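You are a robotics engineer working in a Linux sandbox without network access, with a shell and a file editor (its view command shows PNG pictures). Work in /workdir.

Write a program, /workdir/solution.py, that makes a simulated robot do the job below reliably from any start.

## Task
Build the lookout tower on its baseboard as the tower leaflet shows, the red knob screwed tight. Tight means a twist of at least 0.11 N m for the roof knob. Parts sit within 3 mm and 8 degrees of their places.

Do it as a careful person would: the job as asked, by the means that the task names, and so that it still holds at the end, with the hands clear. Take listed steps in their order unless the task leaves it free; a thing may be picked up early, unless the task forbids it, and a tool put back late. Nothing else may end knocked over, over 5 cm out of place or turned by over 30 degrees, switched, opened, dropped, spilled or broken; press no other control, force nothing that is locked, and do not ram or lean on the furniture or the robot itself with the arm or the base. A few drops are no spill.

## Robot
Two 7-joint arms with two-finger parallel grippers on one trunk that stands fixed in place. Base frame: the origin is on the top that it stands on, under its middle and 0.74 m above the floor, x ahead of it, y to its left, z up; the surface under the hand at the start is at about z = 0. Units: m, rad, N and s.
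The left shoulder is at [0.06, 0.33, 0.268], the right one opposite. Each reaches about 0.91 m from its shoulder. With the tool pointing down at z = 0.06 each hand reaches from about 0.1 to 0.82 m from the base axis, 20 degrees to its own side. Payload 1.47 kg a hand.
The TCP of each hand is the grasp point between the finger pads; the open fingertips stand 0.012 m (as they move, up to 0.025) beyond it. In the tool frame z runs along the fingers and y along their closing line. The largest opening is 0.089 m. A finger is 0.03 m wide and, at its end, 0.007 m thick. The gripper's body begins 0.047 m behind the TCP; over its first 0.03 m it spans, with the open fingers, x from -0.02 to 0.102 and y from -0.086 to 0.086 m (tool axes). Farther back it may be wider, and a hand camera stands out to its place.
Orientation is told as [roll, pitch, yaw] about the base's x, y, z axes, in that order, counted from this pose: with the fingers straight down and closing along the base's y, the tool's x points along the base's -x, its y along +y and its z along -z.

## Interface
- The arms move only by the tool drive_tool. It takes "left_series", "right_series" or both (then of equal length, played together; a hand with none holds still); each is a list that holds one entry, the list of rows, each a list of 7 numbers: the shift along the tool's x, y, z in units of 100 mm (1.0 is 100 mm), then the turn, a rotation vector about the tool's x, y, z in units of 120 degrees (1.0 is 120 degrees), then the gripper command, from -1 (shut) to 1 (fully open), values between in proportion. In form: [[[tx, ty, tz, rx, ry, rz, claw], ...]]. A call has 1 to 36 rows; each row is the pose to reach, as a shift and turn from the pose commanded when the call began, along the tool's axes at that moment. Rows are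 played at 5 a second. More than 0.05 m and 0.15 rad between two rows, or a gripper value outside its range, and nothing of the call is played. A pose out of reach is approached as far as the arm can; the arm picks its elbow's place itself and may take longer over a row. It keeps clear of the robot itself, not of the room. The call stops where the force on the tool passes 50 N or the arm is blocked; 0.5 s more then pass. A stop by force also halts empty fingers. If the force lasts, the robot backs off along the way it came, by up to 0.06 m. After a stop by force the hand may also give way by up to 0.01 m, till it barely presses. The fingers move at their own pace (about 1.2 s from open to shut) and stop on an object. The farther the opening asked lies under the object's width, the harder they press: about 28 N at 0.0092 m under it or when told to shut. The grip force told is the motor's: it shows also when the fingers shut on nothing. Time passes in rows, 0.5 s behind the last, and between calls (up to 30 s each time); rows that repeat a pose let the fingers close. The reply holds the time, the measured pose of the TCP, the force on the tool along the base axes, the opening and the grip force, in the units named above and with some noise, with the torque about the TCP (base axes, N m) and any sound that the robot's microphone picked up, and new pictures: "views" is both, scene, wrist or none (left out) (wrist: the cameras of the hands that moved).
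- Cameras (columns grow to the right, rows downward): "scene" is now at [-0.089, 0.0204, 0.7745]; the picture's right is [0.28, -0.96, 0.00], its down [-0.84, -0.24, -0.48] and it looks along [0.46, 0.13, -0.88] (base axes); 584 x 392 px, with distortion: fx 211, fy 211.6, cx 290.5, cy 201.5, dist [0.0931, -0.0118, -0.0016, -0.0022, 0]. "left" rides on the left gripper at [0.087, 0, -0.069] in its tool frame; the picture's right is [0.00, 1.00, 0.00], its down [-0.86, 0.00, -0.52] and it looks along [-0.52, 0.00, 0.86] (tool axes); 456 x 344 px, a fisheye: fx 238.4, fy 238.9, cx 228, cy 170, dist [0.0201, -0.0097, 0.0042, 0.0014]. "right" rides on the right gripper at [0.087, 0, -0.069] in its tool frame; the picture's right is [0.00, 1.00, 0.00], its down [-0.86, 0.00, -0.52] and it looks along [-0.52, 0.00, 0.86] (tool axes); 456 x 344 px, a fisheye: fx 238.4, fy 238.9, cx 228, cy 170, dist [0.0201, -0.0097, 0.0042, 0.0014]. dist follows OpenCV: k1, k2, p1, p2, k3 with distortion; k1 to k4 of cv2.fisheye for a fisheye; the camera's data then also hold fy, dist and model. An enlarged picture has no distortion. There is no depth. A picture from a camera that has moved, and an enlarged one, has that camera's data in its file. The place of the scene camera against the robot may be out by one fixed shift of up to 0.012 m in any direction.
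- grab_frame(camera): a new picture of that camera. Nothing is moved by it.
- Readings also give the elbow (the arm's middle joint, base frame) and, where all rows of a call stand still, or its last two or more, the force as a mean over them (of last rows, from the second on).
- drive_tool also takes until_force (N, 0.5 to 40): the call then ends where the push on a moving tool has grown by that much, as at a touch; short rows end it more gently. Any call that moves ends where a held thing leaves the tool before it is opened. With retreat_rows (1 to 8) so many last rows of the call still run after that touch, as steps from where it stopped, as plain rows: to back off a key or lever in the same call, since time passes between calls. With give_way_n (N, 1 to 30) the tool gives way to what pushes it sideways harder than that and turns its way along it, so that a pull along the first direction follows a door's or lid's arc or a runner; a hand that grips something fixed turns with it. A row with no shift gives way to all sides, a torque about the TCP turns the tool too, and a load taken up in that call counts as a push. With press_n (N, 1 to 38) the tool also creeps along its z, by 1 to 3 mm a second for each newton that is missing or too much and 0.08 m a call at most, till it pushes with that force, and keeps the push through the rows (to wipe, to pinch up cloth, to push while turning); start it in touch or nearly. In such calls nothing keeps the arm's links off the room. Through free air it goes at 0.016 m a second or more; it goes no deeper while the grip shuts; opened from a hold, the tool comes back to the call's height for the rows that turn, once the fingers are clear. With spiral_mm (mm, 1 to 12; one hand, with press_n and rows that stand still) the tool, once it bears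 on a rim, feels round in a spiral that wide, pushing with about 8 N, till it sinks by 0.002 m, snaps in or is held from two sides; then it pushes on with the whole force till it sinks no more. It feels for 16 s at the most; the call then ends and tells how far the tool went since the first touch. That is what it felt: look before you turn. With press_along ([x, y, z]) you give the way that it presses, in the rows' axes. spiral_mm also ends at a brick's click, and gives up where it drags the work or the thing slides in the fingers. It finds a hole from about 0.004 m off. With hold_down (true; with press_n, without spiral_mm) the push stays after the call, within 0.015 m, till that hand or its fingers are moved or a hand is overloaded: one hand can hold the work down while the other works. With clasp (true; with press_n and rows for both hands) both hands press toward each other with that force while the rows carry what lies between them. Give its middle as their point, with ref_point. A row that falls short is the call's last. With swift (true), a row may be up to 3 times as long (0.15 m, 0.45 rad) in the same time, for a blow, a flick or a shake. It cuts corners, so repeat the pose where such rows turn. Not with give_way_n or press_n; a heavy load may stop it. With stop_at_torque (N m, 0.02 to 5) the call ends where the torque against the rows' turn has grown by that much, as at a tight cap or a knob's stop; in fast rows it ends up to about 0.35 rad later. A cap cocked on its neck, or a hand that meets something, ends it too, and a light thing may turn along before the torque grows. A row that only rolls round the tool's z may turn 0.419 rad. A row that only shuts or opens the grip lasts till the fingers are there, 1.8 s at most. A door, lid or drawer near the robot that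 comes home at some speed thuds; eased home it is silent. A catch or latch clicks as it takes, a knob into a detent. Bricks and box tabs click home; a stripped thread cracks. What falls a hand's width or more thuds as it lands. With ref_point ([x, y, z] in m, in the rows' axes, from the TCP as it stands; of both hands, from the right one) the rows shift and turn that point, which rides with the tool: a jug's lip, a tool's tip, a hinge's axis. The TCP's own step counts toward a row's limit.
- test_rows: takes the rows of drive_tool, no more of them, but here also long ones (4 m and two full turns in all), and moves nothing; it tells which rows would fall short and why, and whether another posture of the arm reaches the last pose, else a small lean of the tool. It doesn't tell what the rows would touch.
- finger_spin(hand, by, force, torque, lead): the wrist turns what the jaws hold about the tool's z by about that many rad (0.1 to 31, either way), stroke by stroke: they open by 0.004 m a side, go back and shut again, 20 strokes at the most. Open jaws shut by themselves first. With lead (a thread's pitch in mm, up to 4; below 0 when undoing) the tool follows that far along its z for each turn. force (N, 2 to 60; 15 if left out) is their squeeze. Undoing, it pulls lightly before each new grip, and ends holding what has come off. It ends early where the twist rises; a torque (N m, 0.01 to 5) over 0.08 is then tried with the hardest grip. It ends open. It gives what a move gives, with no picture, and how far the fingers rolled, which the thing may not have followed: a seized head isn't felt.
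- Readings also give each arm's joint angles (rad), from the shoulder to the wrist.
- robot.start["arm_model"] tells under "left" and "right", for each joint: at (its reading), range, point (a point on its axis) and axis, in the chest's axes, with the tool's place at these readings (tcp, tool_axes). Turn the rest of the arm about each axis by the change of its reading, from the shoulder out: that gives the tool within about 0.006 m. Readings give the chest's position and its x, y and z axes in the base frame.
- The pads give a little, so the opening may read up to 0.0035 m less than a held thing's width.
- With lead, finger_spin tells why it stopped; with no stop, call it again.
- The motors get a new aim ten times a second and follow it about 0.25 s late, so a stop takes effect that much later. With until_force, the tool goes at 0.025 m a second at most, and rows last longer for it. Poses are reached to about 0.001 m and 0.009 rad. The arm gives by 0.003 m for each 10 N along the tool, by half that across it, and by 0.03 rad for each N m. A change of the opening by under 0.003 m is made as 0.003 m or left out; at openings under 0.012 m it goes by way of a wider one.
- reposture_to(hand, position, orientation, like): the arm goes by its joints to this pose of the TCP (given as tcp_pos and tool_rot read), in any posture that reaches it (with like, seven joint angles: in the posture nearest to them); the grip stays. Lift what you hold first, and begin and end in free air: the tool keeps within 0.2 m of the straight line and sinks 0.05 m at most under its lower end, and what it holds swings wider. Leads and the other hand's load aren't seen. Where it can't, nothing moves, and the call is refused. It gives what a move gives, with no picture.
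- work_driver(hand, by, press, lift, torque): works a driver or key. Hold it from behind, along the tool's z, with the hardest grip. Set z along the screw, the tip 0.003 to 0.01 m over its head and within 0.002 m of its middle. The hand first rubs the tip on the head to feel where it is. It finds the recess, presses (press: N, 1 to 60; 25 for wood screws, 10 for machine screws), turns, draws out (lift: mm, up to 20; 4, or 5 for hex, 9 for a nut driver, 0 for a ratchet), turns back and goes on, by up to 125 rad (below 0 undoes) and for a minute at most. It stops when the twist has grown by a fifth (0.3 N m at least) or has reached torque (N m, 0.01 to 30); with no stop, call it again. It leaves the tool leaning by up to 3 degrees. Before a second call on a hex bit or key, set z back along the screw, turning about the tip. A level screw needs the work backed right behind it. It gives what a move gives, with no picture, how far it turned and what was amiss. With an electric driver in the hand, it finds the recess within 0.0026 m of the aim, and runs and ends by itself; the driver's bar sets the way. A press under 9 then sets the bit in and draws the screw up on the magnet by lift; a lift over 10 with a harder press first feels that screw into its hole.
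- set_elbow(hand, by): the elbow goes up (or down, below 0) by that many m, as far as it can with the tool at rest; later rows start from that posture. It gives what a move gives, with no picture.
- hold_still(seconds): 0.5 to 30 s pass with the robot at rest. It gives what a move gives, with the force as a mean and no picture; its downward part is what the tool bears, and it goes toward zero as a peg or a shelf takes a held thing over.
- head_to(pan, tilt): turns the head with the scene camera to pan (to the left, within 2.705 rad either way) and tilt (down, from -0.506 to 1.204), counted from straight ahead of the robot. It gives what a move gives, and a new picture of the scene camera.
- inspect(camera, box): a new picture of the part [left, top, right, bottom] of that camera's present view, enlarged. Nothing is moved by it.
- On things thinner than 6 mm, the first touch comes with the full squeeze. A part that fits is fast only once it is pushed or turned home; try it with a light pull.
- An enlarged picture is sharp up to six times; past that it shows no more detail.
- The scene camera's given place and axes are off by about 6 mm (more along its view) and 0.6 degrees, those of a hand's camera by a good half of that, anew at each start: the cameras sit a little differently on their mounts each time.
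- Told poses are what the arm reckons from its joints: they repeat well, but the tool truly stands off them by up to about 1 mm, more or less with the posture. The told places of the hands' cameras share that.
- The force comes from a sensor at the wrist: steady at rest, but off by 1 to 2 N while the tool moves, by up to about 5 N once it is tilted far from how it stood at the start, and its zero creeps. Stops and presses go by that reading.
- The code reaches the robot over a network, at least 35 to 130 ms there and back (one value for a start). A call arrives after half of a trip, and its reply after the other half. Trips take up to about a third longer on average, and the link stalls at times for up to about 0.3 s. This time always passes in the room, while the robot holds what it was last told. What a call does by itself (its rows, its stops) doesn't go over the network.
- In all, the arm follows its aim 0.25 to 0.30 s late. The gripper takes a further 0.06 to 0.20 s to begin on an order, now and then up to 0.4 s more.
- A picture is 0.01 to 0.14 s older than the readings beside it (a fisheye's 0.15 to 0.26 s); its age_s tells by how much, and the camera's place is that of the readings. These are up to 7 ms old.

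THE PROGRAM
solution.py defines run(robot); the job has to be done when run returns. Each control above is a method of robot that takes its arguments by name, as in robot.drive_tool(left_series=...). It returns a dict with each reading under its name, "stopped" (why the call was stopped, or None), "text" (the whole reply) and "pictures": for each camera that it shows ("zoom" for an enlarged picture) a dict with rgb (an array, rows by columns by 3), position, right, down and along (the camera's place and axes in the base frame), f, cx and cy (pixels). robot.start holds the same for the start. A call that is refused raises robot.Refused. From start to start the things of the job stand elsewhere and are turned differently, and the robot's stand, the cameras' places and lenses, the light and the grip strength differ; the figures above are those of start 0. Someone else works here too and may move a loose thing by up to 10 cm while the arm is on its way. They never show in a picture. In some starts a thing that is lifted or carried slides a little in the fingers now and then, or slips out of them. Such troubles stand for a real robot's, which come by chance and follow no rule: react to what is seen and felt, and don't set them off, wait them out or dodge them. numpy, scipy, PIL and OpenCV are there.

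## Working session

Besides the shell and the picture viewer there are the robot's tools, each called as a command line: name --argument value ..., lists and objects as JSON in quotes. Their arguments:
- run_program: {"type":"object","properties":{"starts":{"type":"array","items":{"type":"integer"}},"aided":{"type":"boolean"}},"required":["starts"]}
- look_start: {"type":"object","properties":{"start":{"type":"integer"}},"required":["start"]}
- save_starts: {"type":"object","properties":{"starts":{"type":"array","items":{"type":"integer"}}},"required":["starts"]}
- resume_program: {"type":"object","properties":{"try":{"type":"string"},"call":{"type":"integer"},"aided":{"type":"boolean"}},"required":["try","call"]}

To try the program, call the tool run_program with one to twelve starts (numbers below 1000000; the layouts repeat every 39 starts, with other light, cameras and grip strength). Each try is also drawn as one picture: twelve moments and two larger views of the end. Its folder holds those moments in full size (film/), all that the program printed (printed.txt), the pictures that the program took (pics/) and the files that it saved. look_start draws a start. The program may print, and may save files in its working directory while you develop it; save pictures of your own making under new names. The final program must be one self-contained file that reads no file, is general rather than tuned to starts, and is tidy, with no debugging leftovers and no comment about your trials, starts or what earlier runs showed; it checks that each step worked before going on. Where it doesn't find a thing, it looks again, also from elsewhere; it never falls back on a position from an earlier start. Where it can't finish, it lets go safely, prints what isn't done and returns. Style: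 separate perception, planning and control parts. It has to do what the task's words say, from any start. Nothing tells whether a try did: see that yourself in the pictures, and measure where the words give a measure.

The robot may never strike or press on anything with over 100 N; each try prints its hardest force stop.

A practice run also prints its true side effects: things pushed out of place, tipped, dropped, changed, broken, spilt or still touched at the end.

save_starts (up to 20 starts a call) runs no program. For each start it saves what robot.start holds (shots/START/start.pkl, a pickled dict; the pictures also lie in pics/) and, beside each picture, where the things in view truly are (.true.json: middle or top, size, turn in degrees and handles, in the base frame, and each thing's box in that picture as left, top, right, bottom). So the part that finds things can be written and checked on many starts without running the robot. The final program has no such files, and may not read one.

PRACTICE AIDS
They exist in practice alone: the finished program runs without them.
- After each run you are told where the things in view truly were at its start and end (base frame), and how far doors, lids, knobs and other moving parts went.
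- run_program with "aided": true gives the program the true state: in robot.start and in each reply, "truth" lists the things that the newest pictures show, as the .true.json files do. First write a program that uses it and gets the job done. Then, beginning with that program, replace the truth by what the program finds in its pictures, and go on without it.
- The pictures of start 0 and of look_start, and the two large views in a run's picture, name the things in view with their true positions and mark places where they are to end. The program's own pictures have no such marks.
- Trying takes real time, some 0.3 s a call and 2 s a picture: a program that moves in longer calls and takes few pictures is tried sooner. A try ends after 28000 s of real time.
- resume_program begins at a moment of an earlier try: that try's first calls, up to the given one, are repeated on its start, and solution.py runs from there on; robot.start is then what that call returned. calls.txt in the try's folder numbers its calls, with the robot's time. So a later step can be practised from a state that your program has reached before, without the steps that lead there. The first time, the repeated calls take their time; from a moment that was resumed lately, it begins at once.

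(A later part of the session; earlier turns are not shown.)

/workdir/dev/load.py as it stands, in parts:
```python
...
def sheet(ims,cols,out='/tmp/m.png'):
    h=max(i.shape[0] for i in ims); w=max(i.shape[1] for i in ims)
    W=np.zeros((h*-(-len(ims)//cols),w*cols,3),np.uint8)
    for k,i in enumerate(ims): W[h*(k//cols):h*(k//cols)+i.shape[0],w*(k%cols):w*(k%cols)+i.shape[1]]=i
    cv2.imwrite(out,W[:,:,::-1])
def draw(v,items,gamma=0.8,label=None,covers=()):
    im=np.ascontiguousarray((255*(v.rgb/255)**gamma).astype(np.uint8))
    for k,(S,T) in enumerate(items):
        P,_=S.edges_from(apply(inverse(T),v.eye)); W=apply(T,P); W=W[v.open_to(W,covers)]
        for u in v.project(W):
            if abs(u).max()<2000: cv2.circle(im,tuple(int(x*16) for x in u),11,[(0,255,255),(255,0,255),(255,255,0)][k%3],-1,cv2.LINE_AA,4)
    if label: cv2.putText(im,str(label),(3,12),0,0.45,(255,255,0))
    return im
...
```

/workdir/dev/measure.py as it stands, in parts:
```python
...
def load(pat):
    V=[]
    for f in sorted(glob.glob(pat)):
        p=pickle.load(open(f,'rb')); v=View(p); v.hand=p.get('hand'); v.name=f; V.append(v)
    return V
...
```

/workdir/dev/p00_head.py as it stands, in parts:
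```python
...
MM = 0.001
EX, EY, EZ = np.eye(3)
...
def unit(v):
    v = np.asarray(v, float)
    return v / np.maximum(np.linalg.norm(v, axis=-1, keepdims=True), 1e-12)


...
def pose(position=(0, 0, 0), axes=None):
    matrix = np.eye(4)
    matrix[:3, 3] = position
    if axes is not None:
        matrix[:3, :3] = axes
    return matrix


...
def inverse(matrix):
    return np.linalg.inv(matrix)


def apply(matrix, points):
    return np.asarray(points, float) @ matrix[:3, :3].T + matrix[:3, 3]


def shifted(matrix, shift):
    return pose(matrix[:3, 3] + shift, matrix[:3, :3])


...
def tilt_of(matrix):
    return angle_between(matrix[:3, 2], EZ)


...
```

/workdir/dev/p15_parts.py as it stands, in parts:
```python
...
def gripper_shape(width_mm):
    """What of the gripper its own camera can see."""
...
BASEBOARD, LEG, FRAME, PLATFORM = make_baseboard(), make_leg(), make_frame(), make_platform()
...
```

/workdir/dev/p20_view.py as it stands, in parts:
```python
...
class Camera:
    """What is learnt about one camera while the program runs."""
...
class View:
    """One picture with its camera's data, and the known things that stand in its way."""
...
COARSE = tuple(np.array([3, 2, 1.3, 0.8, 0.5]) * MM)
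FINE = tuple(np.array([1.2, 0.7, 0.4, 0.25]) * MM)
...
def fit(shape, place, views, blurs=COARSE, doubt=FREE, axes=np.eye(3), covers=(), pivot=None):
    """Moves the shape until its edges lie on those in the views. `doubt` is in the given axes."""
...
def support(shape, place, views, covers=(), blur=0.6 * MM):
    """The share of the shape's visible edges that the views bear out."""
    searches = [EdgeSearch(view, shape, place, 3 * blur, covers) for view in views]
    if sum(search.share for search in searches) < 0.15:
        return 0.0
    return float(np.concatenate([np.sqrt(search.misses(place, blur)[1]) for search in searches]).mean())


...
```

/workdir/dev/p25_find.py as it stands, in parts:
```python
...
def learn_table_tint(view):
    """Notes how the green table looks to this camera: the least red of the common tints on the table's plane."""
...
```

View /tmp/m106.png

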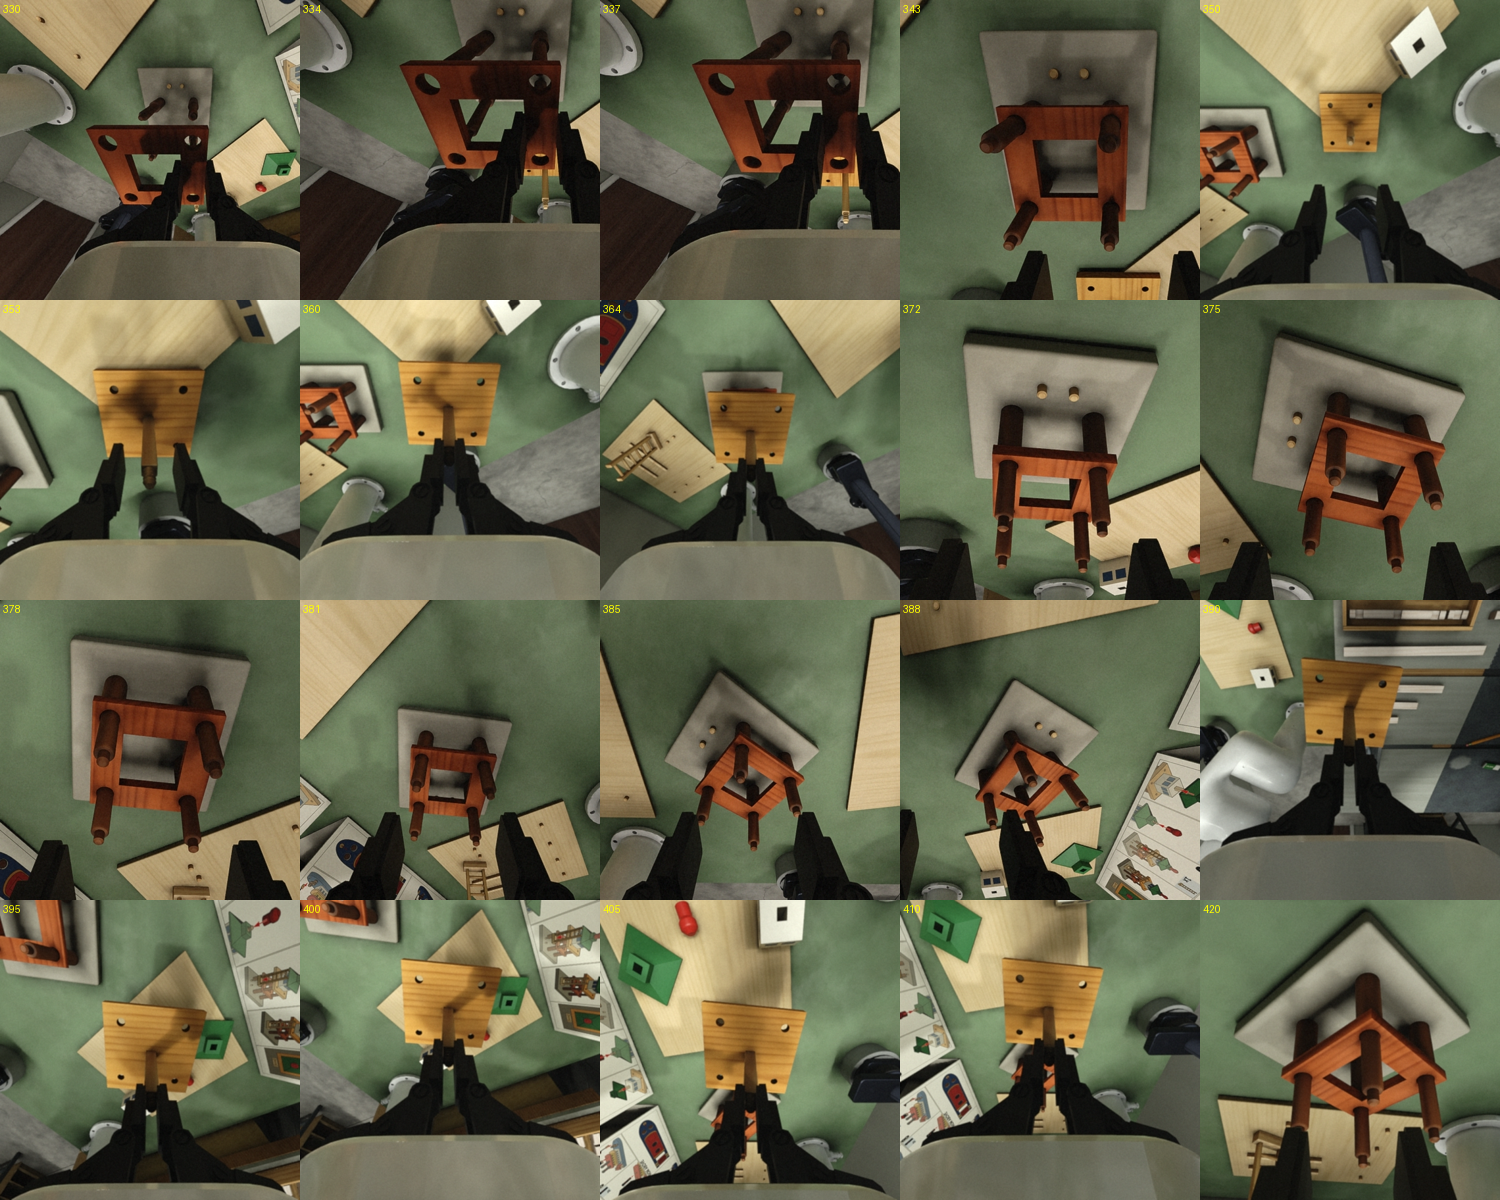

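```bash
cd /workdir && grep -n "def follow_load" -A32 dev/p30_stock.py; grep -n "class Load" -A28 dev/p*.py; grep -n "def make_platform" -A22 dev/p15_parts.py; cat dev/load.py; cat runs/037_start106/pics/364_zoom.json
```

```text
192:    def follow_load(self, load, tool, view):
193-        """Corrects how a part lies in the fingers, where it can slide and swing only between the pads."""
194-        shape, pivot = load.thing.part.shape, load.grasp.centre
195-        covers = [(*cover[:2], 2 * MM) for cover in self.world.covers(tool[:3, 3])]
196-        if not in_sight(shape, tool @ load.in_tool, [view], covers):
197-            return
198-
199-        def fitted(in_tool):
200-            place = fit(shape, tool @ in_tool, [view], COARSE + FINE[2:], IN_HAND, tool[:3, :3], covers, pivot)
201-            return support(shape, place, [view], covers), inverse(tool) @ place
202-
203-        sureness, in_tool = fitted(load.in_tool)
204-        if sureness < 0.75 or load.thing.part.mismatch(in_tool, load.in_tool) > 3 * MM:
205-            slides = [nudged(load.in_tool, np.array([x * MM, 0, z * MM, 0, np.radians(swing), 0]), apply(load.in_tool, pivot))
206-                      for x in (-8, -4, 0, 4, 8) for z in (-4, 0, 4, 8, 12) for swing in (-24, -16, -10, -5, 0, 5, 10, 16, 24)]
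207-            slides.sort(key=lambda slide: -support(shape, tool @ slide, [view], covers, 1.5 * MM))
208-            best = max(map(fitted, slides[:6]), key=lambda entry: entry[0])
209-            if best[0] > sureness + 0.04:
210-                sureness, in_tool = best
211-        note('load', round(sureness, 2), (apply(in_tool, pivot) - apply(load.in_tool, pivot)) / MM, np.degrees(turn_vector(in_tool @ inverse(load.in_tool))))
212-        if sureness > (0.75 if load.thing.part.mismatch(in_tool, load.in_tool) > 3 * MM else CLEAR):
213-            load.grasp = load.grasp.as_held(in_tool)
dev/p40_pilot.py:17:class Load:
dev/p40_pilot.py-18-    """A thing in a hand, and the grasp by which it is held."""
dev/p40_pilot.py-19-
dev/p40_pilot.py-20-    def __init__(self, thing, grasp):
dev/p40_pilot.py-21-        self.thing, self.grasp = thing, grasp
dev/p40_pilot.py-22-        self.rests_tried = 0
dev/p40_pilot.py-23-
dev/p40_pilot.py-24-    @property
dev/p40_pilot.py-25-    def in_tool(self):
dev/p40_pilot.py-26-        return inverse(self.grasp.tool)
dev/p40_pilot.py-27-
dev/p40_pilot.py-28-    @property
dev/p40_pilot.py-29-    def points(self):
dev/p40_pilot.py-30-        return apply(self.in_tool, self.thing.part.shape.skin)
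dev/p40_pilot.py-31-
dev/p40_pilot.py-32-
dev/p40_pilot.py-33-class Pilot:
dev/p40_pilot.py-34-    """Finds free postures and ways for one arm while the other one stands still."""
dev/p40_pilot.py-35-
dev/p40_pilot.py-36-    SWIVELS = (0.0, 0.45, -0.45, 0.9, -0.9)
dev/p40_pilot.py-37-    HAND_CENTRES = np.array([[0, -45, -45], [0, 45, -45], [0, -25, -5], [0, 25, -5], [0, 0, -110], [85, 0, -80]]) * MM
dev/p40_pilot.py-38-    HAND_RADII = np.array([50, 50, 35, 35, 58, 28]) * MM
dev/p40_pilot.py-39-    SHOULDER_BULGE = 0.143
dev/p40_pilot.py-40-
dev/p40_pilot.py-41-    def __init__(self, world, side):
dev/p40_pilot.py-42-        self.world, self.side, self.arm = world, side, world.arms[side]
dev/p40_pilot.py-43-        self.other_side = SIDES[side == 'left']
dev/p40_pilot.py-44-        self.other_joints = None
dev/p40_pilot.py-45-        self.mishaps = []
169:def make_platform():
170-    shape = Shape().block((55, 55), 0, DECK).block((5.76, 5.76), DECK, 91.5)
171-    shape.rod((0, 0, 91.5), (0, 0, 101), 4.6, edges='side').rod((0, 0, 101), (0, 0, SCREW_TOP), 4.6, 3.05, edges='high side')
172-    for a, b in QUADRANTS:
173-        shape.circle((a * LEG_SPREAD, b * LEG_SPREAD, DECK), 4.55)
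174-    grasps = [Grasp((0, 0, 60), 11.5, lean, cost=abs(lean) / 30, fits=True) for lean in (0, 15, 30, -15)]
175-    grasps += [Grasp((0, 0, height), 11.5, lean, depth, cost=height / 200)
176-               for height in (62, 78) for lean in (45, 60, 75, 90, 105, 116, -45, -60, -75) for depth in (5, 12)]
177-    return Part('platform', shape, 'orange', 4, grasps, (0, 30, 116), (0, 116), (5, 10, 16, 22, 30, 110, 122))
178-
179-
180-def make_room():
181-    shape = Shape().block((28, 28), 0, ROOM_HEIGHT)
182-    shape.outline(Shape.rectangle((6.45, 6.45), ROOM_HEIGHT)).outline(Shape.rectangle((6.45, 6.45), 0))
183-    for k, side in itertools.product(range(4), (-1, 1)):
184-        window = np.array([[28, side * y, z] for y, z in ((3.3, 22), (20.8, 22), (20.8, 37), (3.3, 37))])
185-        shape.outline(window @ turn(EZ * k * np.pi / 2).T)
186-    grasps = [Grasp((0, 0, 36), 56, 0, 7, fits=True)]
187-    grasps += [Grasp((0, 0, 30), 56, lean, 10, cost=lean / 30, fits=True) for lean in (30, 45)]
188-    grasps += [Grasp((0, 0, 22), 56, lean, 4) for lean in (45, 60, 75, 105, 120, 135, -30, -120, -150)]
189-    return Part('lookout room', shape, 'grey', 4, grasps, (0, 25, 90), (0, 90, 180), (12, 24, 78, 102, 168))
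190-
191-
import pickle,glob,sys,os,json,time
for _f in sorted(glob.glob('/workdir/dev/p[0-9]*.py')): exec(compile(open(_f).read(),_f,'exec'))
def things(s):
    out={}
    for c in ('scene','left','right'):
        for t in json.load(open(f'/workdir/shots/{s%39}/pics/000_{c}.true.json'))['things']: out[(t['name'],tuple(t['centre']))]=t
    return list(out.values())
def sheet(ims,cols,out='/tmp/m.png'):
    h=max(i.shape[0] for i in ims); w=max(i.shape[1] for i in ims)
    W=np.zeros((h*-(-len(ims)//cols),w*cols,3),np.uint8)
    for k,i in enumerate(ims): W[h*(k//cols):h*(k//cols)+i.shape[0],w*(k%cols):w*(k%cols)+i.shape[1]]=i
    cv2.imwrite(out,W[:,:,::-1])
def draw(v,items,gamma=0.8,label=None,covers=()):
    im=np.ascontiguousarray((255*(v.rgb/255)**gamma).astype(np.uint8))
    for k,(S,T) in enumerate(items):
        P,_=S.edges_from(apply(inverse(T),v.eye)); W=apply(T,P); W=W[v.open_to(W,covers)]
        for u in v.project(W):
            if abs(u).max()<2000: cv2.circle(im,tuple(int(x*16) for x in u),11,[(0,255,255),(255,0,255),(255,255,0)][k%3],-1,cv2.LINE_AA,4)
    if label: cv2.putText(im,str(label),(3,12),0,0.45,(255,255,0))
    return im
def start_of(path):
    f=path+'/start.pkl'
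    return pickle.load(open(f if os.path.exists(f) else '/workdir/shots/%d/start.pkl'%(int(path.split('start')[1])%39),'rb'))
class Run:
    """A saved survey run."""
        s.path=path; s.start=start_of(path)
        v=View(s.start['pictures']['scene'],Camera()); learn_table_tint(v); s.scene=v
        s.world=World(s.start,guess_wall(v)); s.dev={h:Camera() for h in SIDES}
        s.recs=[pickle.load(open(f,'rb')) for f in sorted(glob.glob(path+'/v[0-9]*.pkl'))]
        s.views=[s.view(r) for r in s.recs]
    def view(s,r):
        covers=[(gripper_shape(round(r['width']/MM)),r['tool'],1.5*MM)]+[(links_shape(s.world.arms[h],r['joints'][h]),np.eye(4),0.0) for h in SIDES]
        v=View(r['pic'],s.dev[r['side']],covers); v.side=r['side']; return v
def runof(s,pat='*'):
    return sorted(glob.glob(f'/workdir/runs/{pat}_start{s}'))[-1]
NAMES={'tower baseboard':BASEBOARD,'tower leg':LEG,'brace frame':FRAME,'tower platform':PLATFORM,'lookout room':ROOM,'tower roof':ROOF,'roof knob':KNOB,'toy ladder':LADDER,'lookout board':LOOKOUT_BOARD,'trestle board':TRESTLE_BOARD}
def truth(R): return R.start['truth']
def tpose(t):
    p=NAMES[t['name']]; ax=turn(EZ*np.radians(t['yaw']))@turn(EX*np.radians(t['tilt'] if t['tilt']>30 else 0))
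    if t['name']=='trestle board': return pose([*t['centre'][:2],0],ax)
    return pose(np.array(t['centre'])-ax@p.shape.middle,ax)
SURVEYS=sorted(glob.glob('/workdir/dev/worlds/w_start*'),key=lambda p:int(p.split('start')[1]))
PARTS={p.name:p for p in (BASEBOARD,*KIT,LOOKOUT_BOARD,TRESTLE_BOARD,LEAFLET,BACK_STRIP)}
def replay(R,k):
    """View k with the mount, tint and world of its moment."""
    r=R.recs[k]; v=R.views[k]; v.device.mount=r['mount']
    if r.get('tint') is not None: v.device.table_tint=r['tint']
    elif v.device.table_tint is None: learn_table_tint([x for x in R.views if x.side==v.side][0])
    ts=[Thing(PARTS[n],P) for n,P in r['parts']]
    R.world.leaflets=[t for t in ts if t.part in (LEAFLET,BACK_STRIP)]; R.world.boards=[t for t in ts if t.part in (LOOKOUT_BOARD,TRESTLE_BOARD)]
    R.world.parts=[t for t in ts if t.part in (BASEBOARD,*KIT)]
    return r,v
def note(*a): pass
def describe(tr):
    f=lambda h:f"{np.degrees(angle_between(h.tool[:3,2],-EZ)):.0f}°/{h.opening*1000:.0f}/{h.cost:.1f}"
    return f"{tr.thing.part.name[:5]} {tr.side[0]} {f(tr.pick)}>{f(tr.put)}{'' if tr.final else ' REST'+str(np.round(tr.put.place[:2,3],2))+'t%.0f'%np.degrees(tilt_of(tr.put.place))}"
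def assemble(w):
    """Makes the tower of a replayed world from what sits on the seats."""
    w.tower=Tower([t for t in w.parts if t.part is BASEBOARD][0])
    for st in STEPS:
        for t in w.parts:
            if t.part is st.part and np.linalg.norm(t.place[:3,3]-w.tower.seat(st)[:3,3])<0.002: w.tower.built[st]=t
    w.wall_doubt=0.008
    for l in w.leaflets: l.margin=0.002
def planner_of(w):
    P={h:Pilot(w,h) for h in SIDES}
    park={h:P[h].parking for h in SIDES}
    for h in SIDES: P[h].other_joints=park[P[h].other_side]
    return Planner(w,P)
{"position": [0.3498, 0.0566, 0.3313], "right": [-0.6072, -0.7946, 0.0023], "down": [-0.6799, 0.5211, 0.516], "along": [-0.4112, 0.3118, -0.8566], "f": 204.1, "cx": 227.8, "cy": 223.6, "age_s": 0.222}
```

```bash
cd /workdir && cat dev/p25_find.py; grep -n "class Grasp" -A50 dev/p15_parts.py
```

```text
def table_points(xs, ys, height=0.0):
    x, y = np.meshgrid(xs, ys, indexing='ij')
    return np.stack([x, y, np.full_like(x, height)], -1)


def learn_table_tint(view):
    """Notes how the green table looks to this camera: the least red of the common tints on the table's plane."""
    pixels = view.project(table_points(np.arange(0.0, 0.48, 0.01), np.arange(-0.42, 0.52, 0.01)))
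    tints = view.sample(pixels[view.inside(pixels)], view.tint)
    trials = tints[::3]
    near = np.linalg.norm(trials[:, None, :2] - tints[:, :2], axis=2) < 0.06
    counts = near.sum(1) * (trials[:, 2] > np.log(25))
    least_red = trials[counts >= 0.6 * counts.max(), 0].min()
    view.device.table_tint = np.median(tints[near[np.argmax(counts * (trials[:, 0] < least_red + 0.1))]], 0)


def guess_wall(view):
    """About the y of the table's left edge, where a wall rises, from a view of the whole table."""
    ys = np.arange(-0.9, 0.9, 0.004)
    pixels = view.project(table_points(np.arange(-0.06, 0.5, 0.004), ys))
    tints = view.sample(pixels, view.tint) - view.device.table_tint
    green = view.inside(pixels) & (tints[..., 0] < 0.09) & (np.abs(tints[..., 1]) < 0.2) & (tints[..., 2] > -1.3)
    columns = ndimage.uniform_filter1d(green.sum(0).astype(float), 3)
    width, band = int(round(World.TABLE_WIDTH / 0.004)), 8
    kernel = np.concatenate([-np.ones(band), np.ones(band), np.zeros(width - 2 * band), np.ones(band), -np.ones(band)])
    right = ys[np.correlate(np.minimum(columns, 25), kernel, 'valid').argmax() + band] - 0.002
    return right + World.TABLE_WIDTH

60:class Grasp:
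61-    """The tool's pose in a part's frame, and the opening at which the pads touch."""
62-
63-    def __init__(self, centre, width, lean=0.0, depth=18.0, aside=0.0, swing=0.0, cost=0.0, fits=False, roll=0.0):
64-        axes = turn(EZ * np.radians(swing)) @ turn(EX * np.radians(roll)) @ turn(EY * np.radians(lean)) @ TOOL_DOWN
65-        self.width = width * MM
66-        self.centre = np.asarray(centre, float) * MM
67-        self.tool = pose(self.centre + axes @ [-aside * MM, 0, depth * MM - fingertip(self.width)], axes)
68-        self.cost = cost
69-        self.fits = fits
70-
71-    def as_held(self, in_tool):
72-        """The same grasp with the part at that pose in the tool's frame."""
73-        grasp = copy.copy(self)
74-        grasp.tool = inverse(in_tool)
75-        return grasp
76-
77-
78-class Part:
79-    """A kind of part: its shape, its colour, how often it repeats about its axis, how to hold it.
80-
81-    Grasps with `fits` are good for putting the part on the tower; the others only for turning it over.
82-    `stages` are the tilts in degrees at which it may be put down on the way to standing upright, the best first.
83-    It is looked for at the tilts `rests`, then at the tilts `leans`, then at the pairs of tilt and twist `twists`,
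84-    and turned by `widest_yaw` at the most.
85-    """
86-
87-    def __init__(self, name, shape, colour, symmetry, grasps=(), stages=(0,), rests=(0,), leans=(), twists=(),
88-                 widest_yaw=np.inf):
89-        self.name, self.shape, self.colour, self.symmetry, self.widest_yaw = name, shape, colour, symmetry, widest_yaw
90-        self.grasps, self.stages = sorted(grasps, key=lambda grasp: grasp.cost), stages
91-        self.round = symmetry == 0
92-        self.stances = [[(tilt, 0) for tilt in rests], [(tilt, 0) for tilt in leans], list(twists)]
93-        if shape.radius < 0.03:
94-            self.stances = [sum(self.stances, [])]
95-
96-    def attitudes(self, stance, tolerance):
97-        """Rotations all round in one stance, so close that the nearest puts no point farther off than tolerance."""
98-        tilted = turn(EX * np.radians(stance[0])) @ turn(EZ * np.radians(stance[1]))
99-        reach = np.linalg.norm(((self.shape.corners - self.shape.middle) @ tilted.T)[:, :2], axis=1).max()
100-        period = 2 * np.pi if stance[0] % 180 else 2 * np.pi / (self.symmetry or 1e9)
101-        yaws = np.arange(0, period, min(2 * tolerance / reach, 0.26))
102-        return np.array([turn(EZ * yaw) @ tilted for yaw in yaws if abs(wrap(yaw)) < self.widest_yaw])
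103-
104-    def mismatch(self, a, b):
105-        """How far the part's points lie apart between two poses, whichever like side is turned where."""
106-        if self.round:
107-            ends = self.shape.bounds * EZ
108-            return float(np.linalg.norm(apply(a, ends) - apply(b, ends), axis=1).max())
109-        corners = self.shape.corners
110-        return float(min(np.linalg.norm(apply(a @ same, corners) - apply(b, corners), axis=1).max() for same in self.turns))
```

```bash
cd /workdir && grep -n "^def \|^class \|^[A-Z_, ]* = " dev/p20_view.py dev/p27_scan.py dev/p30_stock.py; cat > /tmp/a.py <<'E'
import sys; sys.path.insert(0,'/workdir/dev')
from load import *
from PIL import Image
np.set_printoptions(precision=1,suppress=True)
dev=Camera()
def view(n):
    j=json.load(open(f'/workdir/runs/037_start106/pics/{n}_zoom.json')); j['rgb']=np.array(Image.open(f'/workdir/runs/037_start106/pics/{n}_zoom.png').convert('RGB'))
    return View(j,dev)
learn_table_tint(view(350))
ims=[]
for n in (353,360,364,390,395,400,405,410):
    v=view(n); T=v.told
    right=T[:3,0]; y=unit(right*[1,1,0]); z=-EZ; x=np.cross(y,z)
    tool=pose(T[:3,3]-0.087*x+0.069*z,np.array([x,y,z]).T)
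    cov=[(gripper_shape(11 if n>353 else 35),tool,2*MM)]
    g=PLATFORM.grasps[0]; it=inverse(g.tool); S=PLATFORM.shape
    res=[]
    for dz in range(-8,70,4):
        p=fit(S,tool@shifted(it,EZ*dz*MM),[v],COARSE+FINE,covers=cov)
        res.append((support(S,p,[v],cov),p))
    s,p=max(res,key=lambda e:e[0])
    print(n,round(s,2),'tcp z',round(tool[2,3],3),'slide',(apply(inverse(tool)@p,g.centre)-apply(it,g.centre))/MM,'tilt',round(np.degrees(tilt_of(p)),1))
    ims.append(draw(v,[(S,p)],label=n))
sheet(ims,4)
E
python /tmp/a.py
```

```text
dev/p20_view.py:7:COLOURS = {
dev/p20_view.py:20:class Camera:
dev/p20_view.py:28:class View:
dev/p20_view.py:157:class EdgeSearch:
dev/p20_view.py:160:    PEAKS = 4
dev/p20_view.py:205:def nudged(place, step, centre):
dev/p20_view.py:210:def spread(shift_mm, turn_deg):
dev/p20_view.py:215:COARSE = tuple(np.array([3, 2, 1.3, 0.8, 0.5]) * MM)
dev/p20_view.py:216:FINE = tuple(np.array([1.2, 0.7, 0.4, 0.25]) * MM)
dev/p20_view.py:217:FREE = spread(10, 10)
dev/p20_view.py:220:def fit(shape, place, views, blurs=COARSE, doubt=FREE, axes=np.eye(3), covers=(), pivot=None):
dev/p20_view.py:241:def in_sight(shape, place, views, covers=()):
dev/p20_view.py:246:def support(shape, place, views, covers=(), blur=0.6 * MM):
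dev/p20_view.py:254:def calibrate(device, shape, place, views, blurs=COARSE + FINE[2:]):
dev/p27_scan.py:2:SURE, FAIR = 0.7, 0.52
dev/p27_scan.py:5:class Scan:
dev/p27_scan.py:8:    DIRECTIONS = 8
dev/p27_scan.py:9:    UNKNOWN = 0.2
dev/p27_scan.py:62:def guesses(part, scans, spots, stances, tolerance, allowed):
dev/p27_scan.py:88:def coverage(part, place, views, covers):
dev/p27_scan.py:99:def sunk_share(part, place, covers):
dev/p27_scan.py:104:def belief(part, place, views, covers=()):
dev/p27_scan.py:111:def facing(views, shape, place):
dev/p27_scan.py:116:def search(part, views, spots, covers=(), masks=None, allowed=lambda middles: np.ones(len(middles), bool)):
dev/p27_scan.py:137:def share_showing(views, points, test):
dev/p27_scan.py:148:def best_border(offsets, shares, inner, outer, reach):
dev/p27_scan.py:155:def centre_leaflet(views, place):
dev/p27_scan.py:164:def find_wall(views, about):
dev/p30_stock.py:2:FLAT = spread((10, 10, 0.05), (0.03, 0.03, 10))
dev/p30_stock.py:3:IN_HAND = spread((2, 1, 1.2), (0.4, 2, 0.4))
dev/p30_stock.py:4:CLEAR = 0.55
dev/p30_stock.py:7:class Stocktaker:
353 0.89 tcp z 0.107 slide [ 4.   0.9 36.8] tilt 0.3
360 0.88 tcp z 0.251 slide [ 2.9  1.4 53.8] tilt 0.2
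364 0.84 tcp z 0.262 slide [ 3.1  0.8 54.2] tilt 0.3
390 0.89 tcp z 0.458 slide [ 2.8  0.9 53.8] tilt 0.2
395 0.88 tcp z 0.254 slide [ 3.2  0.8 54.1] tilt 0.2
400 0.88 tcp z 0.254 slide [ 3.   0.7 54. ] tilt 0.2
405 0.94 tcp z 0.255 slide [ 3.5  0.2 54.3] tilt 0.5
410 0.92 tcp z 0.254 slide [ 2.4  0.7 53.6] tilt 0.3
```

View /tmp/m.png

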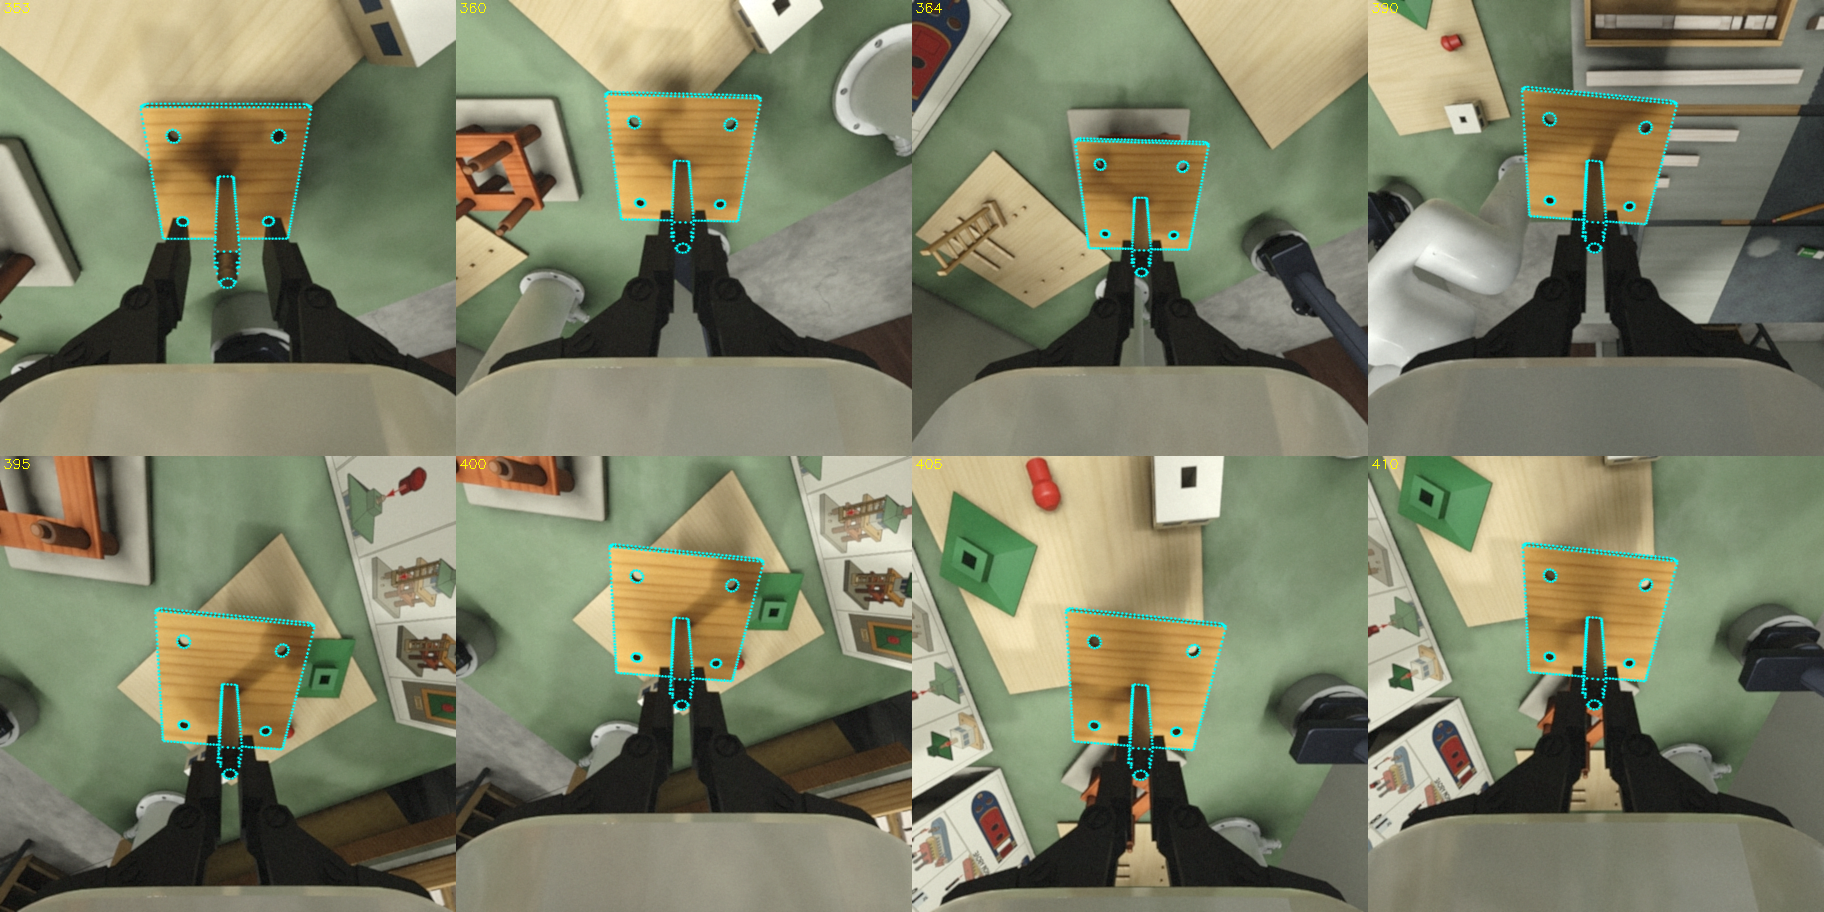

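```bash
cd /workdir && cat dev/p45_grasp.py; sed -n 205,252p dev/p20_view.py; ls -d runs/*/log.txt | cut -c6-8 | sort | uniq -c | tr '\n' ' '
```

```text
class Hold:
    """How one hand meets a part at one place. `way` holds the shifts that lead up from there to the posture `high`."""

    def __init__(self, grasp, place, opening, way, high, cost):
        self.grasp, self.place, self.opening = grasp, place, opening
        self.way, self.high, self.cost = way, high, cost
        self.approach = None

    @property
    def tool(self):
        return self.place @ self.grasp.tool


class Site:
    """A part at one place, and the holds that one arm has on it there. `slack` is taken off the safety margins."""

    RISES = np.concatenate([np.arange(0, 40, 8), np.arange(40, 150, 15), np.arange(160, 321, 20)]) * MM

    def __init__(self, pilot, thing, place, skip=(), seat=False, slack=0.0):
        self.pilot, self.world, self.thing = pilot, pilot.world, thing
        self.skip, self.seat, self.slack = [thing, *skip], seat, slack
        self.standing = Thing(thing.part, place)
        if thing.part.round and 0.1 < tilt_of(place) < 3.0:
            across = unit(np.cross(EZ, place[:3, 2]))
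            place = pose(place[:3, 3], np.column_stack([across, np.cross(place[:3, 2], across), place[:3, 2]]))
        self.places = place @ thing.part.turns
        self.known = {}

    def ways(self):
        """The shifts by which the hand may leave: straight up, or up and toward the side with the most room.

        Seats are left straight up, but for the ladder's, which is left outward past the platform's edge.
        """
        def way(sidestep, span):
            return np.outer(self.RISES, EZ) + np.outer(np.clip((self.RISES - 16 * MM) / span, 0, 1), sidestep)

        if self.seat:
            return [way(-0.025 * self.standing.place[:3, 1] * (self.thing.part is LADDER), 16 * MM)]
        sides = np.array([heading(angle) for angle in np.arange(16) * np.pi / 8])
        probes = self.standing.middle + 0.06 * sides[:, None] + np.outer([0.05, 0.13, 0.21], EZ)
        room = self.world.gaps(probes, 0.15, self.skip)[:, 1:].min(1)
        sidesteps = [length * sides[(room.argmax() + k) % 16]
                     for length, k in ((0, 0), (0.08, 0), (0.04, 0), (0.06, -2), (0.06, 2), (0.1, -3), (0.1, 3))]
        return [way(sidestep, 84 * MM) for sidestep in sidesteps]

    def _room(self, tools, width, with_part):
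        """The gripper's gap over the floor and its gap from all else; the floor is known best."""
        centres, radii = gripper_balls(round(width / MM))
        centres = carried(tools, centres)
        gaps = self.world.gaps(centres, radii, self.skip)
        around = gaps[:, 1:].min(1) + self.slack
        if with_part:
            around = np.minimum(around, self.standing.gaps(centres, radii).min(1) + 1.0 * MM)
        return gaps[:, 0], around

    def _opening(self, risen, grasp):
        """The opening with which the fingers pass the part and its neighbours best, and the room then left."""
        options = []
        for extra in (0.028, 0.018, 0.011, 0.007):
            opening = min(grasp.width + extra, MAX_OPENING)
            floor, around = self._room(risen[:15], opening, True)
            options.append((min(around.min(), 9 * MM) if floor.min() > 0.8 * MM else -1.0, opening))
            if options[-1][0] >= 9 * MM:
                break
        return max(options)

    def _top(self, risen, joints, grasp):
        """How far up along risen the hand has to go before it can travel, its posture there, and the cost if that is low."""
        load = Load(self.thing, grasp)
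        postures, reached = self.pilot.arm.solve(risen, seeds=joints)
        links = np.where(reached, self.pilot.link_gaps(postures).min(1), -1)
        gaps = self.pilot.hand_gaps(risen, grasp.width, load, self.skip)
        room, headroom = gaps[:, :-1].min(1), gaps[:, -1]
        passable = np.cumprod((links > 0.006) & (room > min(room[0], 0) - 1.5 * MM)) > 0
        free = np.flatnonzero(passable & (room > 0.6 * AIR) & (self.RISES > 0.045))
        if not len(free):
            return None, None, np.inf
        lack = np.maximum(AIR + 0.005 - np.minimum(headroom, room)[free], 0)
        top = free[np.argmin(lack)]
        return top, postures[top], 6 * lack.min()

    def hold(self, grasp):
        """The best hold with this grasp, or None."""
        if grasp not in self.known:
            self.known[grasp] = self._best_hold(grasp)
        return self.known[grasp]

    def _best_hold(self, grasp):
        tools = self.places @ grasp.tool
        cases = np.flatnonzero(tools[:, 2, 2] < 0.1)
        centres, radii = gripper_balls(round(grasp.width / MM))
        cases = cases[(tools[cases, 2, :3] @ centres.T + tools[cases, 2, 3:] - radii).min(1) > 0.8 * MM]
        if not len(cases):
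            return None
        floor, around = self._room(tools[cases], grasp.width, False)
        usable = (floor > 0.8 * MM) & (around > 2 * MM)
        if not usable.any():
            return None
        cases, floor = cases[usable], floor[usable]
        joints, costs = self.pilot.postures(tools[cases])
        costs = costs + 0.5 * (1 + tools[cases, 2, 2]) + 150 * np.maximum(2.5 * MM - floor, 0) + self.pilot.wariness(tools[cases])
        best = None
        for k, (detour, way) in itertools.product(np.argsort(costs), enumerate(self.ways)):
            tool, cost = tools[cases[k]], costs[k] + 0.5 * np.sqrt(detour)
            if cost >= (best.cost if best else np.inf):
                continue
            risen = np.array([shifted(tool, shift) for shift in way])
            room, opening = self._opening(risen, grasp)
            if room < 2.2 * MM:
                continue
            top, high, lowness = self._top(risen, joints[k], grasp)
            hidden = self.world.blocked_share(apply(tool, CAMERA_IN_TOOL), self.standing.middle, self.standing, self.skip)
            cost += lowness + 0.02 * (9 - room / MM) ** 2 + 2 * hidden * (self.thing.part is LEG)
            if cost < (best.cost if best else np.inf):
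                best = Hold(grasp, self.places[cases[k]], opening, way[:top + 1], high, cost)
        return best


class PushSite(Site):
    """A spot on the table, and the ways that one arm has to bring its shut fingers down to it."""

    def _opening(self, risen, grasp):
        floor, around = self._room(risen[:15], 0.0, False)
        return min(around.min(), 9 * MM) if floor.min() > 0.8 * MM else -1.0, 0.0


class Transfer:
    """One hand takes a part up and puts it down, on its seat or for a new grasp; or it pushes it along the table."""

    def __init__(self, side, thing, pick, put, final):
        self.side, self.thing, self.pick, self.put, self.final = side, thing, pick, put, final
        self.cost = pick.cost + put.cost + pick.grasp.cost
        self.pushes = pick.grasp in HOVERS


class Planner:
    """Chooses the next transfer that brings a part nearer to its seat."""

    GOOD_ENOUGH = 3.0
    TOO_WARY = 1.8
    SLACK = 4 * MM

    def __init__(self, world, pilots):
        self.world, self.pilots = world, pilots
        self.rescued = collections.Counter()

    def _sites(self, thing, place, kind=Site, **options):
        return {side: kind(pilot, thing, place, **options) for side, pilot in self.pilots.items()}

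    def _transfer(self, thing, sources, targets, limit=np.inf):
        """The cheapest transfer between two places that costs less than limit, or None."""
        best = None
        for side in SIDES:
            final = targets[side].seat
            crossing = 2.5 * max(0.0, abs(thing.middle[1] - self.world.arms[side].shoulder[1]) - 0.3)
            for grasp in thing.part.grasps:
                if grasp.cost + crossing >= limit:
                    break
                pick = (grasp.fits or not final) and sources[side].hold(grasp)
                put = pick and grasp.cost + crossing + pick.cost < limit and targets[side].hold(grasp)
                if put:
                    transfer = Transfer(side, thing, pick, put, final)
                    transfer.cost += crossing
                    if transfer.cost < limit and self._passable(transfer):
                        best, limit = transfer, transfer.cost
        return best

    def _passable(self, transfer):
        pilot, pick = self.pilots[transfer.side], transfer.pick
        if pick.approach is None:
            pick.approach = bool(pilot.route(pilot.parking, pick.high, pick.opening))
        return (pick.approach
                and pilot.route(pick.high, transfer.put.high, pick.grasp.width, Load(transfer.thing, pick.grasp)))

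    def free_spots(self, thing, count):
        """Level places with much room around them, apart from each other."""
        world = self.world
        ahead, across = np.arange(0.14, 0.43, 0.02), np.arange(world.table_edge + 0.15, world.wall - 0.15, 0.02)
        spots = table_points(ahead, across).reshape(-1, 3)
        spots[:, 2] = world.level_at(spots)
        disc = table_points(*[np.arange(-40, 41, 8) * MM] * 2).reshape(-1, 3)
        disc = disc[np.linalg.norm(disc, axis=1) < 41 * MM]
        spots = spots[np.all(world.level_at(spots[:, None] + disc) == spots[:, 2:], 1) & (spots[:, 2] < BOARD_TOP * MM)]
        spots = spots[world.floor_gaps(spots[:, None] + disc + EZ * 6 * MM, 0.0).min(1) > 4 * MM]
        room = [np.linalg.norm(spots[:, None, :2] - apply(other.place, other.part.shape.skin)[:, :2], axis=2).min(1)
                for other in world.parts + world.leaflets if other is not thing]
        room += [np.linalg.norm(spots[:, :2] - centre[:2], axis=1) - radius
                 for centre, radius in [(np.zeros(3), 0.06)] + [(arm.shoulder, 0.12) for arm in world.arms.values()]]
        room = np.min(room, 0)
        chosen = []
        for k in np.argsort(0.12 * np.linalg.norm(spots - thing.middle, axis=1) - np.minimum(room, 0.12)):
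            if room[k] > 0.035 and all(np.linalg.norm(spots[k] - spot) > 0.075 for spot in chosen):
                chosen.append(spots[k])
        return chosen[:count]

    def _rests(self, thing, tilt):
        part = thing.part
        period = 2 * np.pi if tilt else 2 * np.pi / (part.symmetry or 1e9)
        rests = [part.resting(spot, yaw, tilt) for spot in self.free_spots(thing, 7) for yaw in np.arange(0, period, np.pi / 6)]
        return [rest for rest in rests if self.world.floor_gaps(apply(rest, part.shape.skin) + EZ * 5 * MM, 0.0).min() > 4 * MM]

    def _put_down(self, thing, sources, tilt, goals=None):
        """The cheapest transfer to a rest at that tilt, from which the goals are reached if there are any."""
        best, limit = None, np.inf
        if not any(site.hold(grasp) for site in sources.values() for grasp in thing.part.grasps):
            return None
        for tried, rest in enumerate(self._rests(thing, tilt)):
            if limit < self.GOOD_ENOUGH + 0.06 * tried:
                break
            sites = self._sites(thing, rest)
            transfer = self._transfer(thing, sources, sites, limit)
            onward = transfer and goals and self._transfer(thing, sites, goals, limit - transfer.cost)
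            if transfer and (onward or not goals):
                transfer.cost += onward.cost if onward else 0.0
                if transfer.cost < limit:
                    best, limit = transfer, transfer.cost
        return best

    def hold_for(self, side, load, place, final):
        """The hold with which a part that is in the hand already goes to that place, or None."""
        return Site(self.pilots[side], load.thing, place, seat=final).hold(load.grasp)

    def rest_for(self, side, load, joints):
        """A hold with which a part that is in the hand can be put down somewhere, or None."""
        for tilt in load.thing.part.stages:
            holds = filter(None, (self.hold_for(side, load, rest, False) for rest in self._rests(load.thing, tilt)))
            for hold in sorted(holds, key=lambda hold: hold.cost):
                if self.pilots[side].route(joints, hold.high, load.grasp.width, load):
                    return hold
        return None

    def plan(self, step):
        """The next transfer for the step's part, or for a loose part that has to be moved first; or None.

        A grasp that has gone wrong more than once is only tried again if all other options have fared as badly.
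        """
        doubtful = []
        options = self._rescues(step), self._options(step, 0.0), self._options(step, self.SLACK), self._pushes(step)
        for transfer in filter(None, itertools.chain(*options)):
            wariness = self.pilots[transfer.side].wariness([transfer.pick.tool])[0]
            if wariness < self.TOO_WARY:
                return transfer
            doubtful.append((wariness + 0.1 * transfer.cost, transfer))
        return min(doubtful, key=lambda entry: entry[0], default=(0, None))[1]

    def _rescues(self, step):
        """Parts for later steps are moved out while the tower does not yet shut them in."""
        for thing in self.world.loose:
            if thing.part is not step.part and self.rescued[thing.part] < 3 and self._will_be_shut_in(thing):
                sources = self._sites(thing, thing.place)
                for transfer in filter(None, (self._put_down(thing, sources, tilt) for tilt in thing.part.stages)):
                    self.rescued[thing.part] += 1
                    yield transfer

    def _will_be_shut_in(self, thing):
        """Whether no hand will have an easy hold on the part once the tower is built up to its step."""
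        tower = self.world.tower
        if np.linalg.norm(thing.middle[:2] - tower.place[:2, 3]) > 0.25:
            return False
        earlier = itertools.takewhile(lambda step: step.part is not thing.part, tower.steps_left)
        later = copy.copy(self.world)
        later.parts = tower.things + [Thing(step.part, tower.seat(step)) for step in earlier]
        sites = [Site(pilot.in_world(later), thing, thing.place) for pilot in self.pilots.values()]
        holds = (site.hold(grasp) for grasp in thing.part.grasps for site in sites)
        return not any(hold and hold.cost < self.GOOD_ENOUGH for hold in holds)

    def _options(self, step, slack):
        """Straight to the seat; stood up for a new grasp; another part cleared away; laid down for a new grasp."""
        loose, seat = self.world.loose, self.world.tower.seat(step)
        sources = {thing: self._sites(thing, thing.place, slack=slack) for thing in loose}
        seats = {thing: self._sites(thing, seat, seat=True) for thing in loose if thing.part is step.part}
        direct = (self._transfer(thing, sources[thing], seats[thing]) for thing in seats)
        yield min(filter(None, direct), key=lambda transfer: transfer.cost, default=None)
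        for thing in seats:
            yield self._put_down(thing, sources[thing], 0, seats[thing])
        for thing, other in itertools.product(seats, loose):
            if other is not thing and self._in_the_way(other, thing, seat):
                yield from (self._put_down(other, sources[other], tilt) for tilt in other.part.stages)
        for thing, tilt in itertools.product(seats, step.part.stages[1:]):
            for upright in self._rests(thing, 0)[:1] * (tilt > 60):
                yield self._put_down(thing, sources[thing], tilt, self._sites(thing, upright))
            yield self._put_down(thing, sources[thing], tilt)
        for thing in seats:
            yield self._put_down(thing, sources[thing], 0)

    def _pushes(self, step):
        """Straight pushes that bring a low part to where there is a hold on it, the shortest first."""
        low = [thing for thing in self.world.loose if thing.part is step.part and thing.middle[2] < 0.04]
        for thing, length, angle in itertools.product(low, (0.06, 0.11, 0.17, 0.25), np.arange(24) * np.pi / 12):
            skin, ahead, aside = apply(thing.place, thing.part.shape.skin), heading(angle), heading(angle + np.pi / 2)
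            rear = skin[skin @ ahead < (skin @ ahead).min() + 3 * MM].mean(0)
            if abs((rear - thing.middle) @ aside) < 0.012 and self._slides_into_reach(thing, length * ahead):
                for run_up, offset in itertools.product((0.035, 0.06), (0, -7, 7, -12, 12)):
                    track = rear + offset * MM * aside + np.outer(np.arange(-run_up, length - 0.015, 3 * MM), ahead)
                    yield self._push(thing, track, angle)

    def _slides_into_reach(self, thing, shift):
        """Whether nothing bars the part's way, and there is a hold on it at the end and somewhat before."""
        skin = apply(thing.place, thing.part.shape.skin) + EZ * 4 * MM
        gaps = self.world.gaps(skin + np.linspace(0, 1, 40)[:, None, None] * shift, 0.0, [thing])
        if np.any(gaps < np.minimum(gaps[0], 3 * MM) - 2 * MM) or (thing.middle + shift)[0] < 0.08:
            return False
        ends = (self._sites(thing, shifted(thing.place, shift - short * unit(shift)), slack=self.SLACK) for short in (0, 0.02))
        return all(any(site.hold(grasp) for grasp in thing.part.grasps for site in sites.values()) for sites in ends)

    def _push(self, thing, track, angle):
        """The cheapest transfer that takes the shut fingers along a track through a part's place, or None."""
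        level = self.world.level_at(track).max()
        places = np.array([yawed([*point[:2], level], angle) for point in track])
        hovers = [hover for hover in HOVERS if self._meets_squarely(thing, places @ hover.tool)]
        spot = Thing(Part('spot', Shape().block((2, 2), 0, 2), 'table', 1, hovers), places[0])
        transfer = self._transfer(spot, self._sites(spot, places[0], PushSite, slack=self.SLACK),
                                  self._sites(spot, places[-1], PushSite, skip=[thing], slack=self.SLACK))
        return transfer and Transfer(transfer.side, thing, transfer.pick, transfer.put, False)

    def _meets_squarely(self, thing, tools):
        """Whether the shut gripper on its way through these poses meets nothing but the part, and does not just graze it."""
        centres, radii = gripper_balls(0)
        centres = carried(tools, centres)
        if self.world.gaps(centres[::3], radii, [thing]).min() < 2 * MM - self.SLACK:
            return False
        gaps = thing.gaps(centres, radii).min(1)
        touch = np.argmax(gaps < 0)
        return gaps[touch:touch + 3].min() < -4.5 * MM

    def _in_the_way(self, other, thing, seat):
        """Whether the thing or its seat has no hold, but would have one without the other part."""
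        for place, grasps in ((thing.place, thing.part.grasps), (seat, [grasp for grasp in thing.part.grasps if grasp.fits])):
            if np.linalg.norm(other.middle - place[:3, 3]) < 0.2:
                now, without = (any(site.hold(grasp) for site in self._sites(thing, place, skip=skip).values()
                                    for grasp in grasps) for skip in ((), [other]))
                if without and not now:
                    return True
        return False
def nudged(place, step, centre):
    rotation = turn(step[3:])
    return pose(centre + step[:3] - rotation @ centre, rotation) @ place


def spread(shift_mm, turn_deg):
    """How far a pose may be off: three shifts and three turns."""
    return np.concatenate([np.broadcast_to(shift_mm, 3) * MM, np.radians(np.broadcast_to(turn_deg, 3))])


COARSE = tuple(np.array([3, 2, 1.3, 0.8, 0.5]) * MM)
FINE = tuple(np.array([1.2, 0.7, 0.4, 0.25]) * MM)
FREE = spread(10, 10)


def fit(shape, place, views, blurs=COARSE, doubt=FREE, axes=np.eye(3), covers=(), pivot=None):
    """Moves the shape until its edges lie on those in the views. `doubt` is in the given axes."""
    start, pivot = place, shape.middle if pivot is None else pivot
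    to_axes = np.kron(np.eye(2), axes.T) / doubt[:, None]
    stiffness = to_axes.T @ to_axes
    for blur in blurs:
        searches = [EdgeSearch(view, shape, place, 2.5 * blur, covers) for view in views]
        for _ in range(4):
            centre = apply(place, pivot)
            drift = np.concatenate([centre - apply(start, pivot), turn_vector(place @ inverse(start))])
            matrix, pull = stiffness.copy(), -stiffness @ drift
            for search in searches:
                misses, trust = search.misses(place, blur)
                rates = search.rates(place, centre)
                weighted = rates.T * trust / search.noise(blur) ** 2
                matrix += weighted @ rates
                pull += weighted @ misses
            place = nudged(place, np.linalg.solve(matrix, pull), centre)
    return place


def in_sight(shape, place, views, covers=()):
    """Whether the views hold enough of the shape to tell if it is there."""
    return sum(EdgeSearch(view, shape, place, 0.0, covers).share for view in views) > 0.25


def support(shape, place, views, covers=(), blur=0.6 * MM):
    """The share of the shape's visible edges that the views bear out."""
    searches = [EdgeSearch(view, shape, place, 3 * blur, covers) for view in views]
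    if sum(search.share for search in searches) < 0.15:
        return 0.0
    return float(np.concatenate([np.sqrt(search.misses(place, blur)[1]) for search in searches]).mean())

      1 010       4 013       1 014       1 015       4 016      10 017       1 018      12 019       1 020      12 022      12 023      12 024       1 025      12 026       1 027       1 028       1 029       1 030      12 031       1 035       1 036 
```

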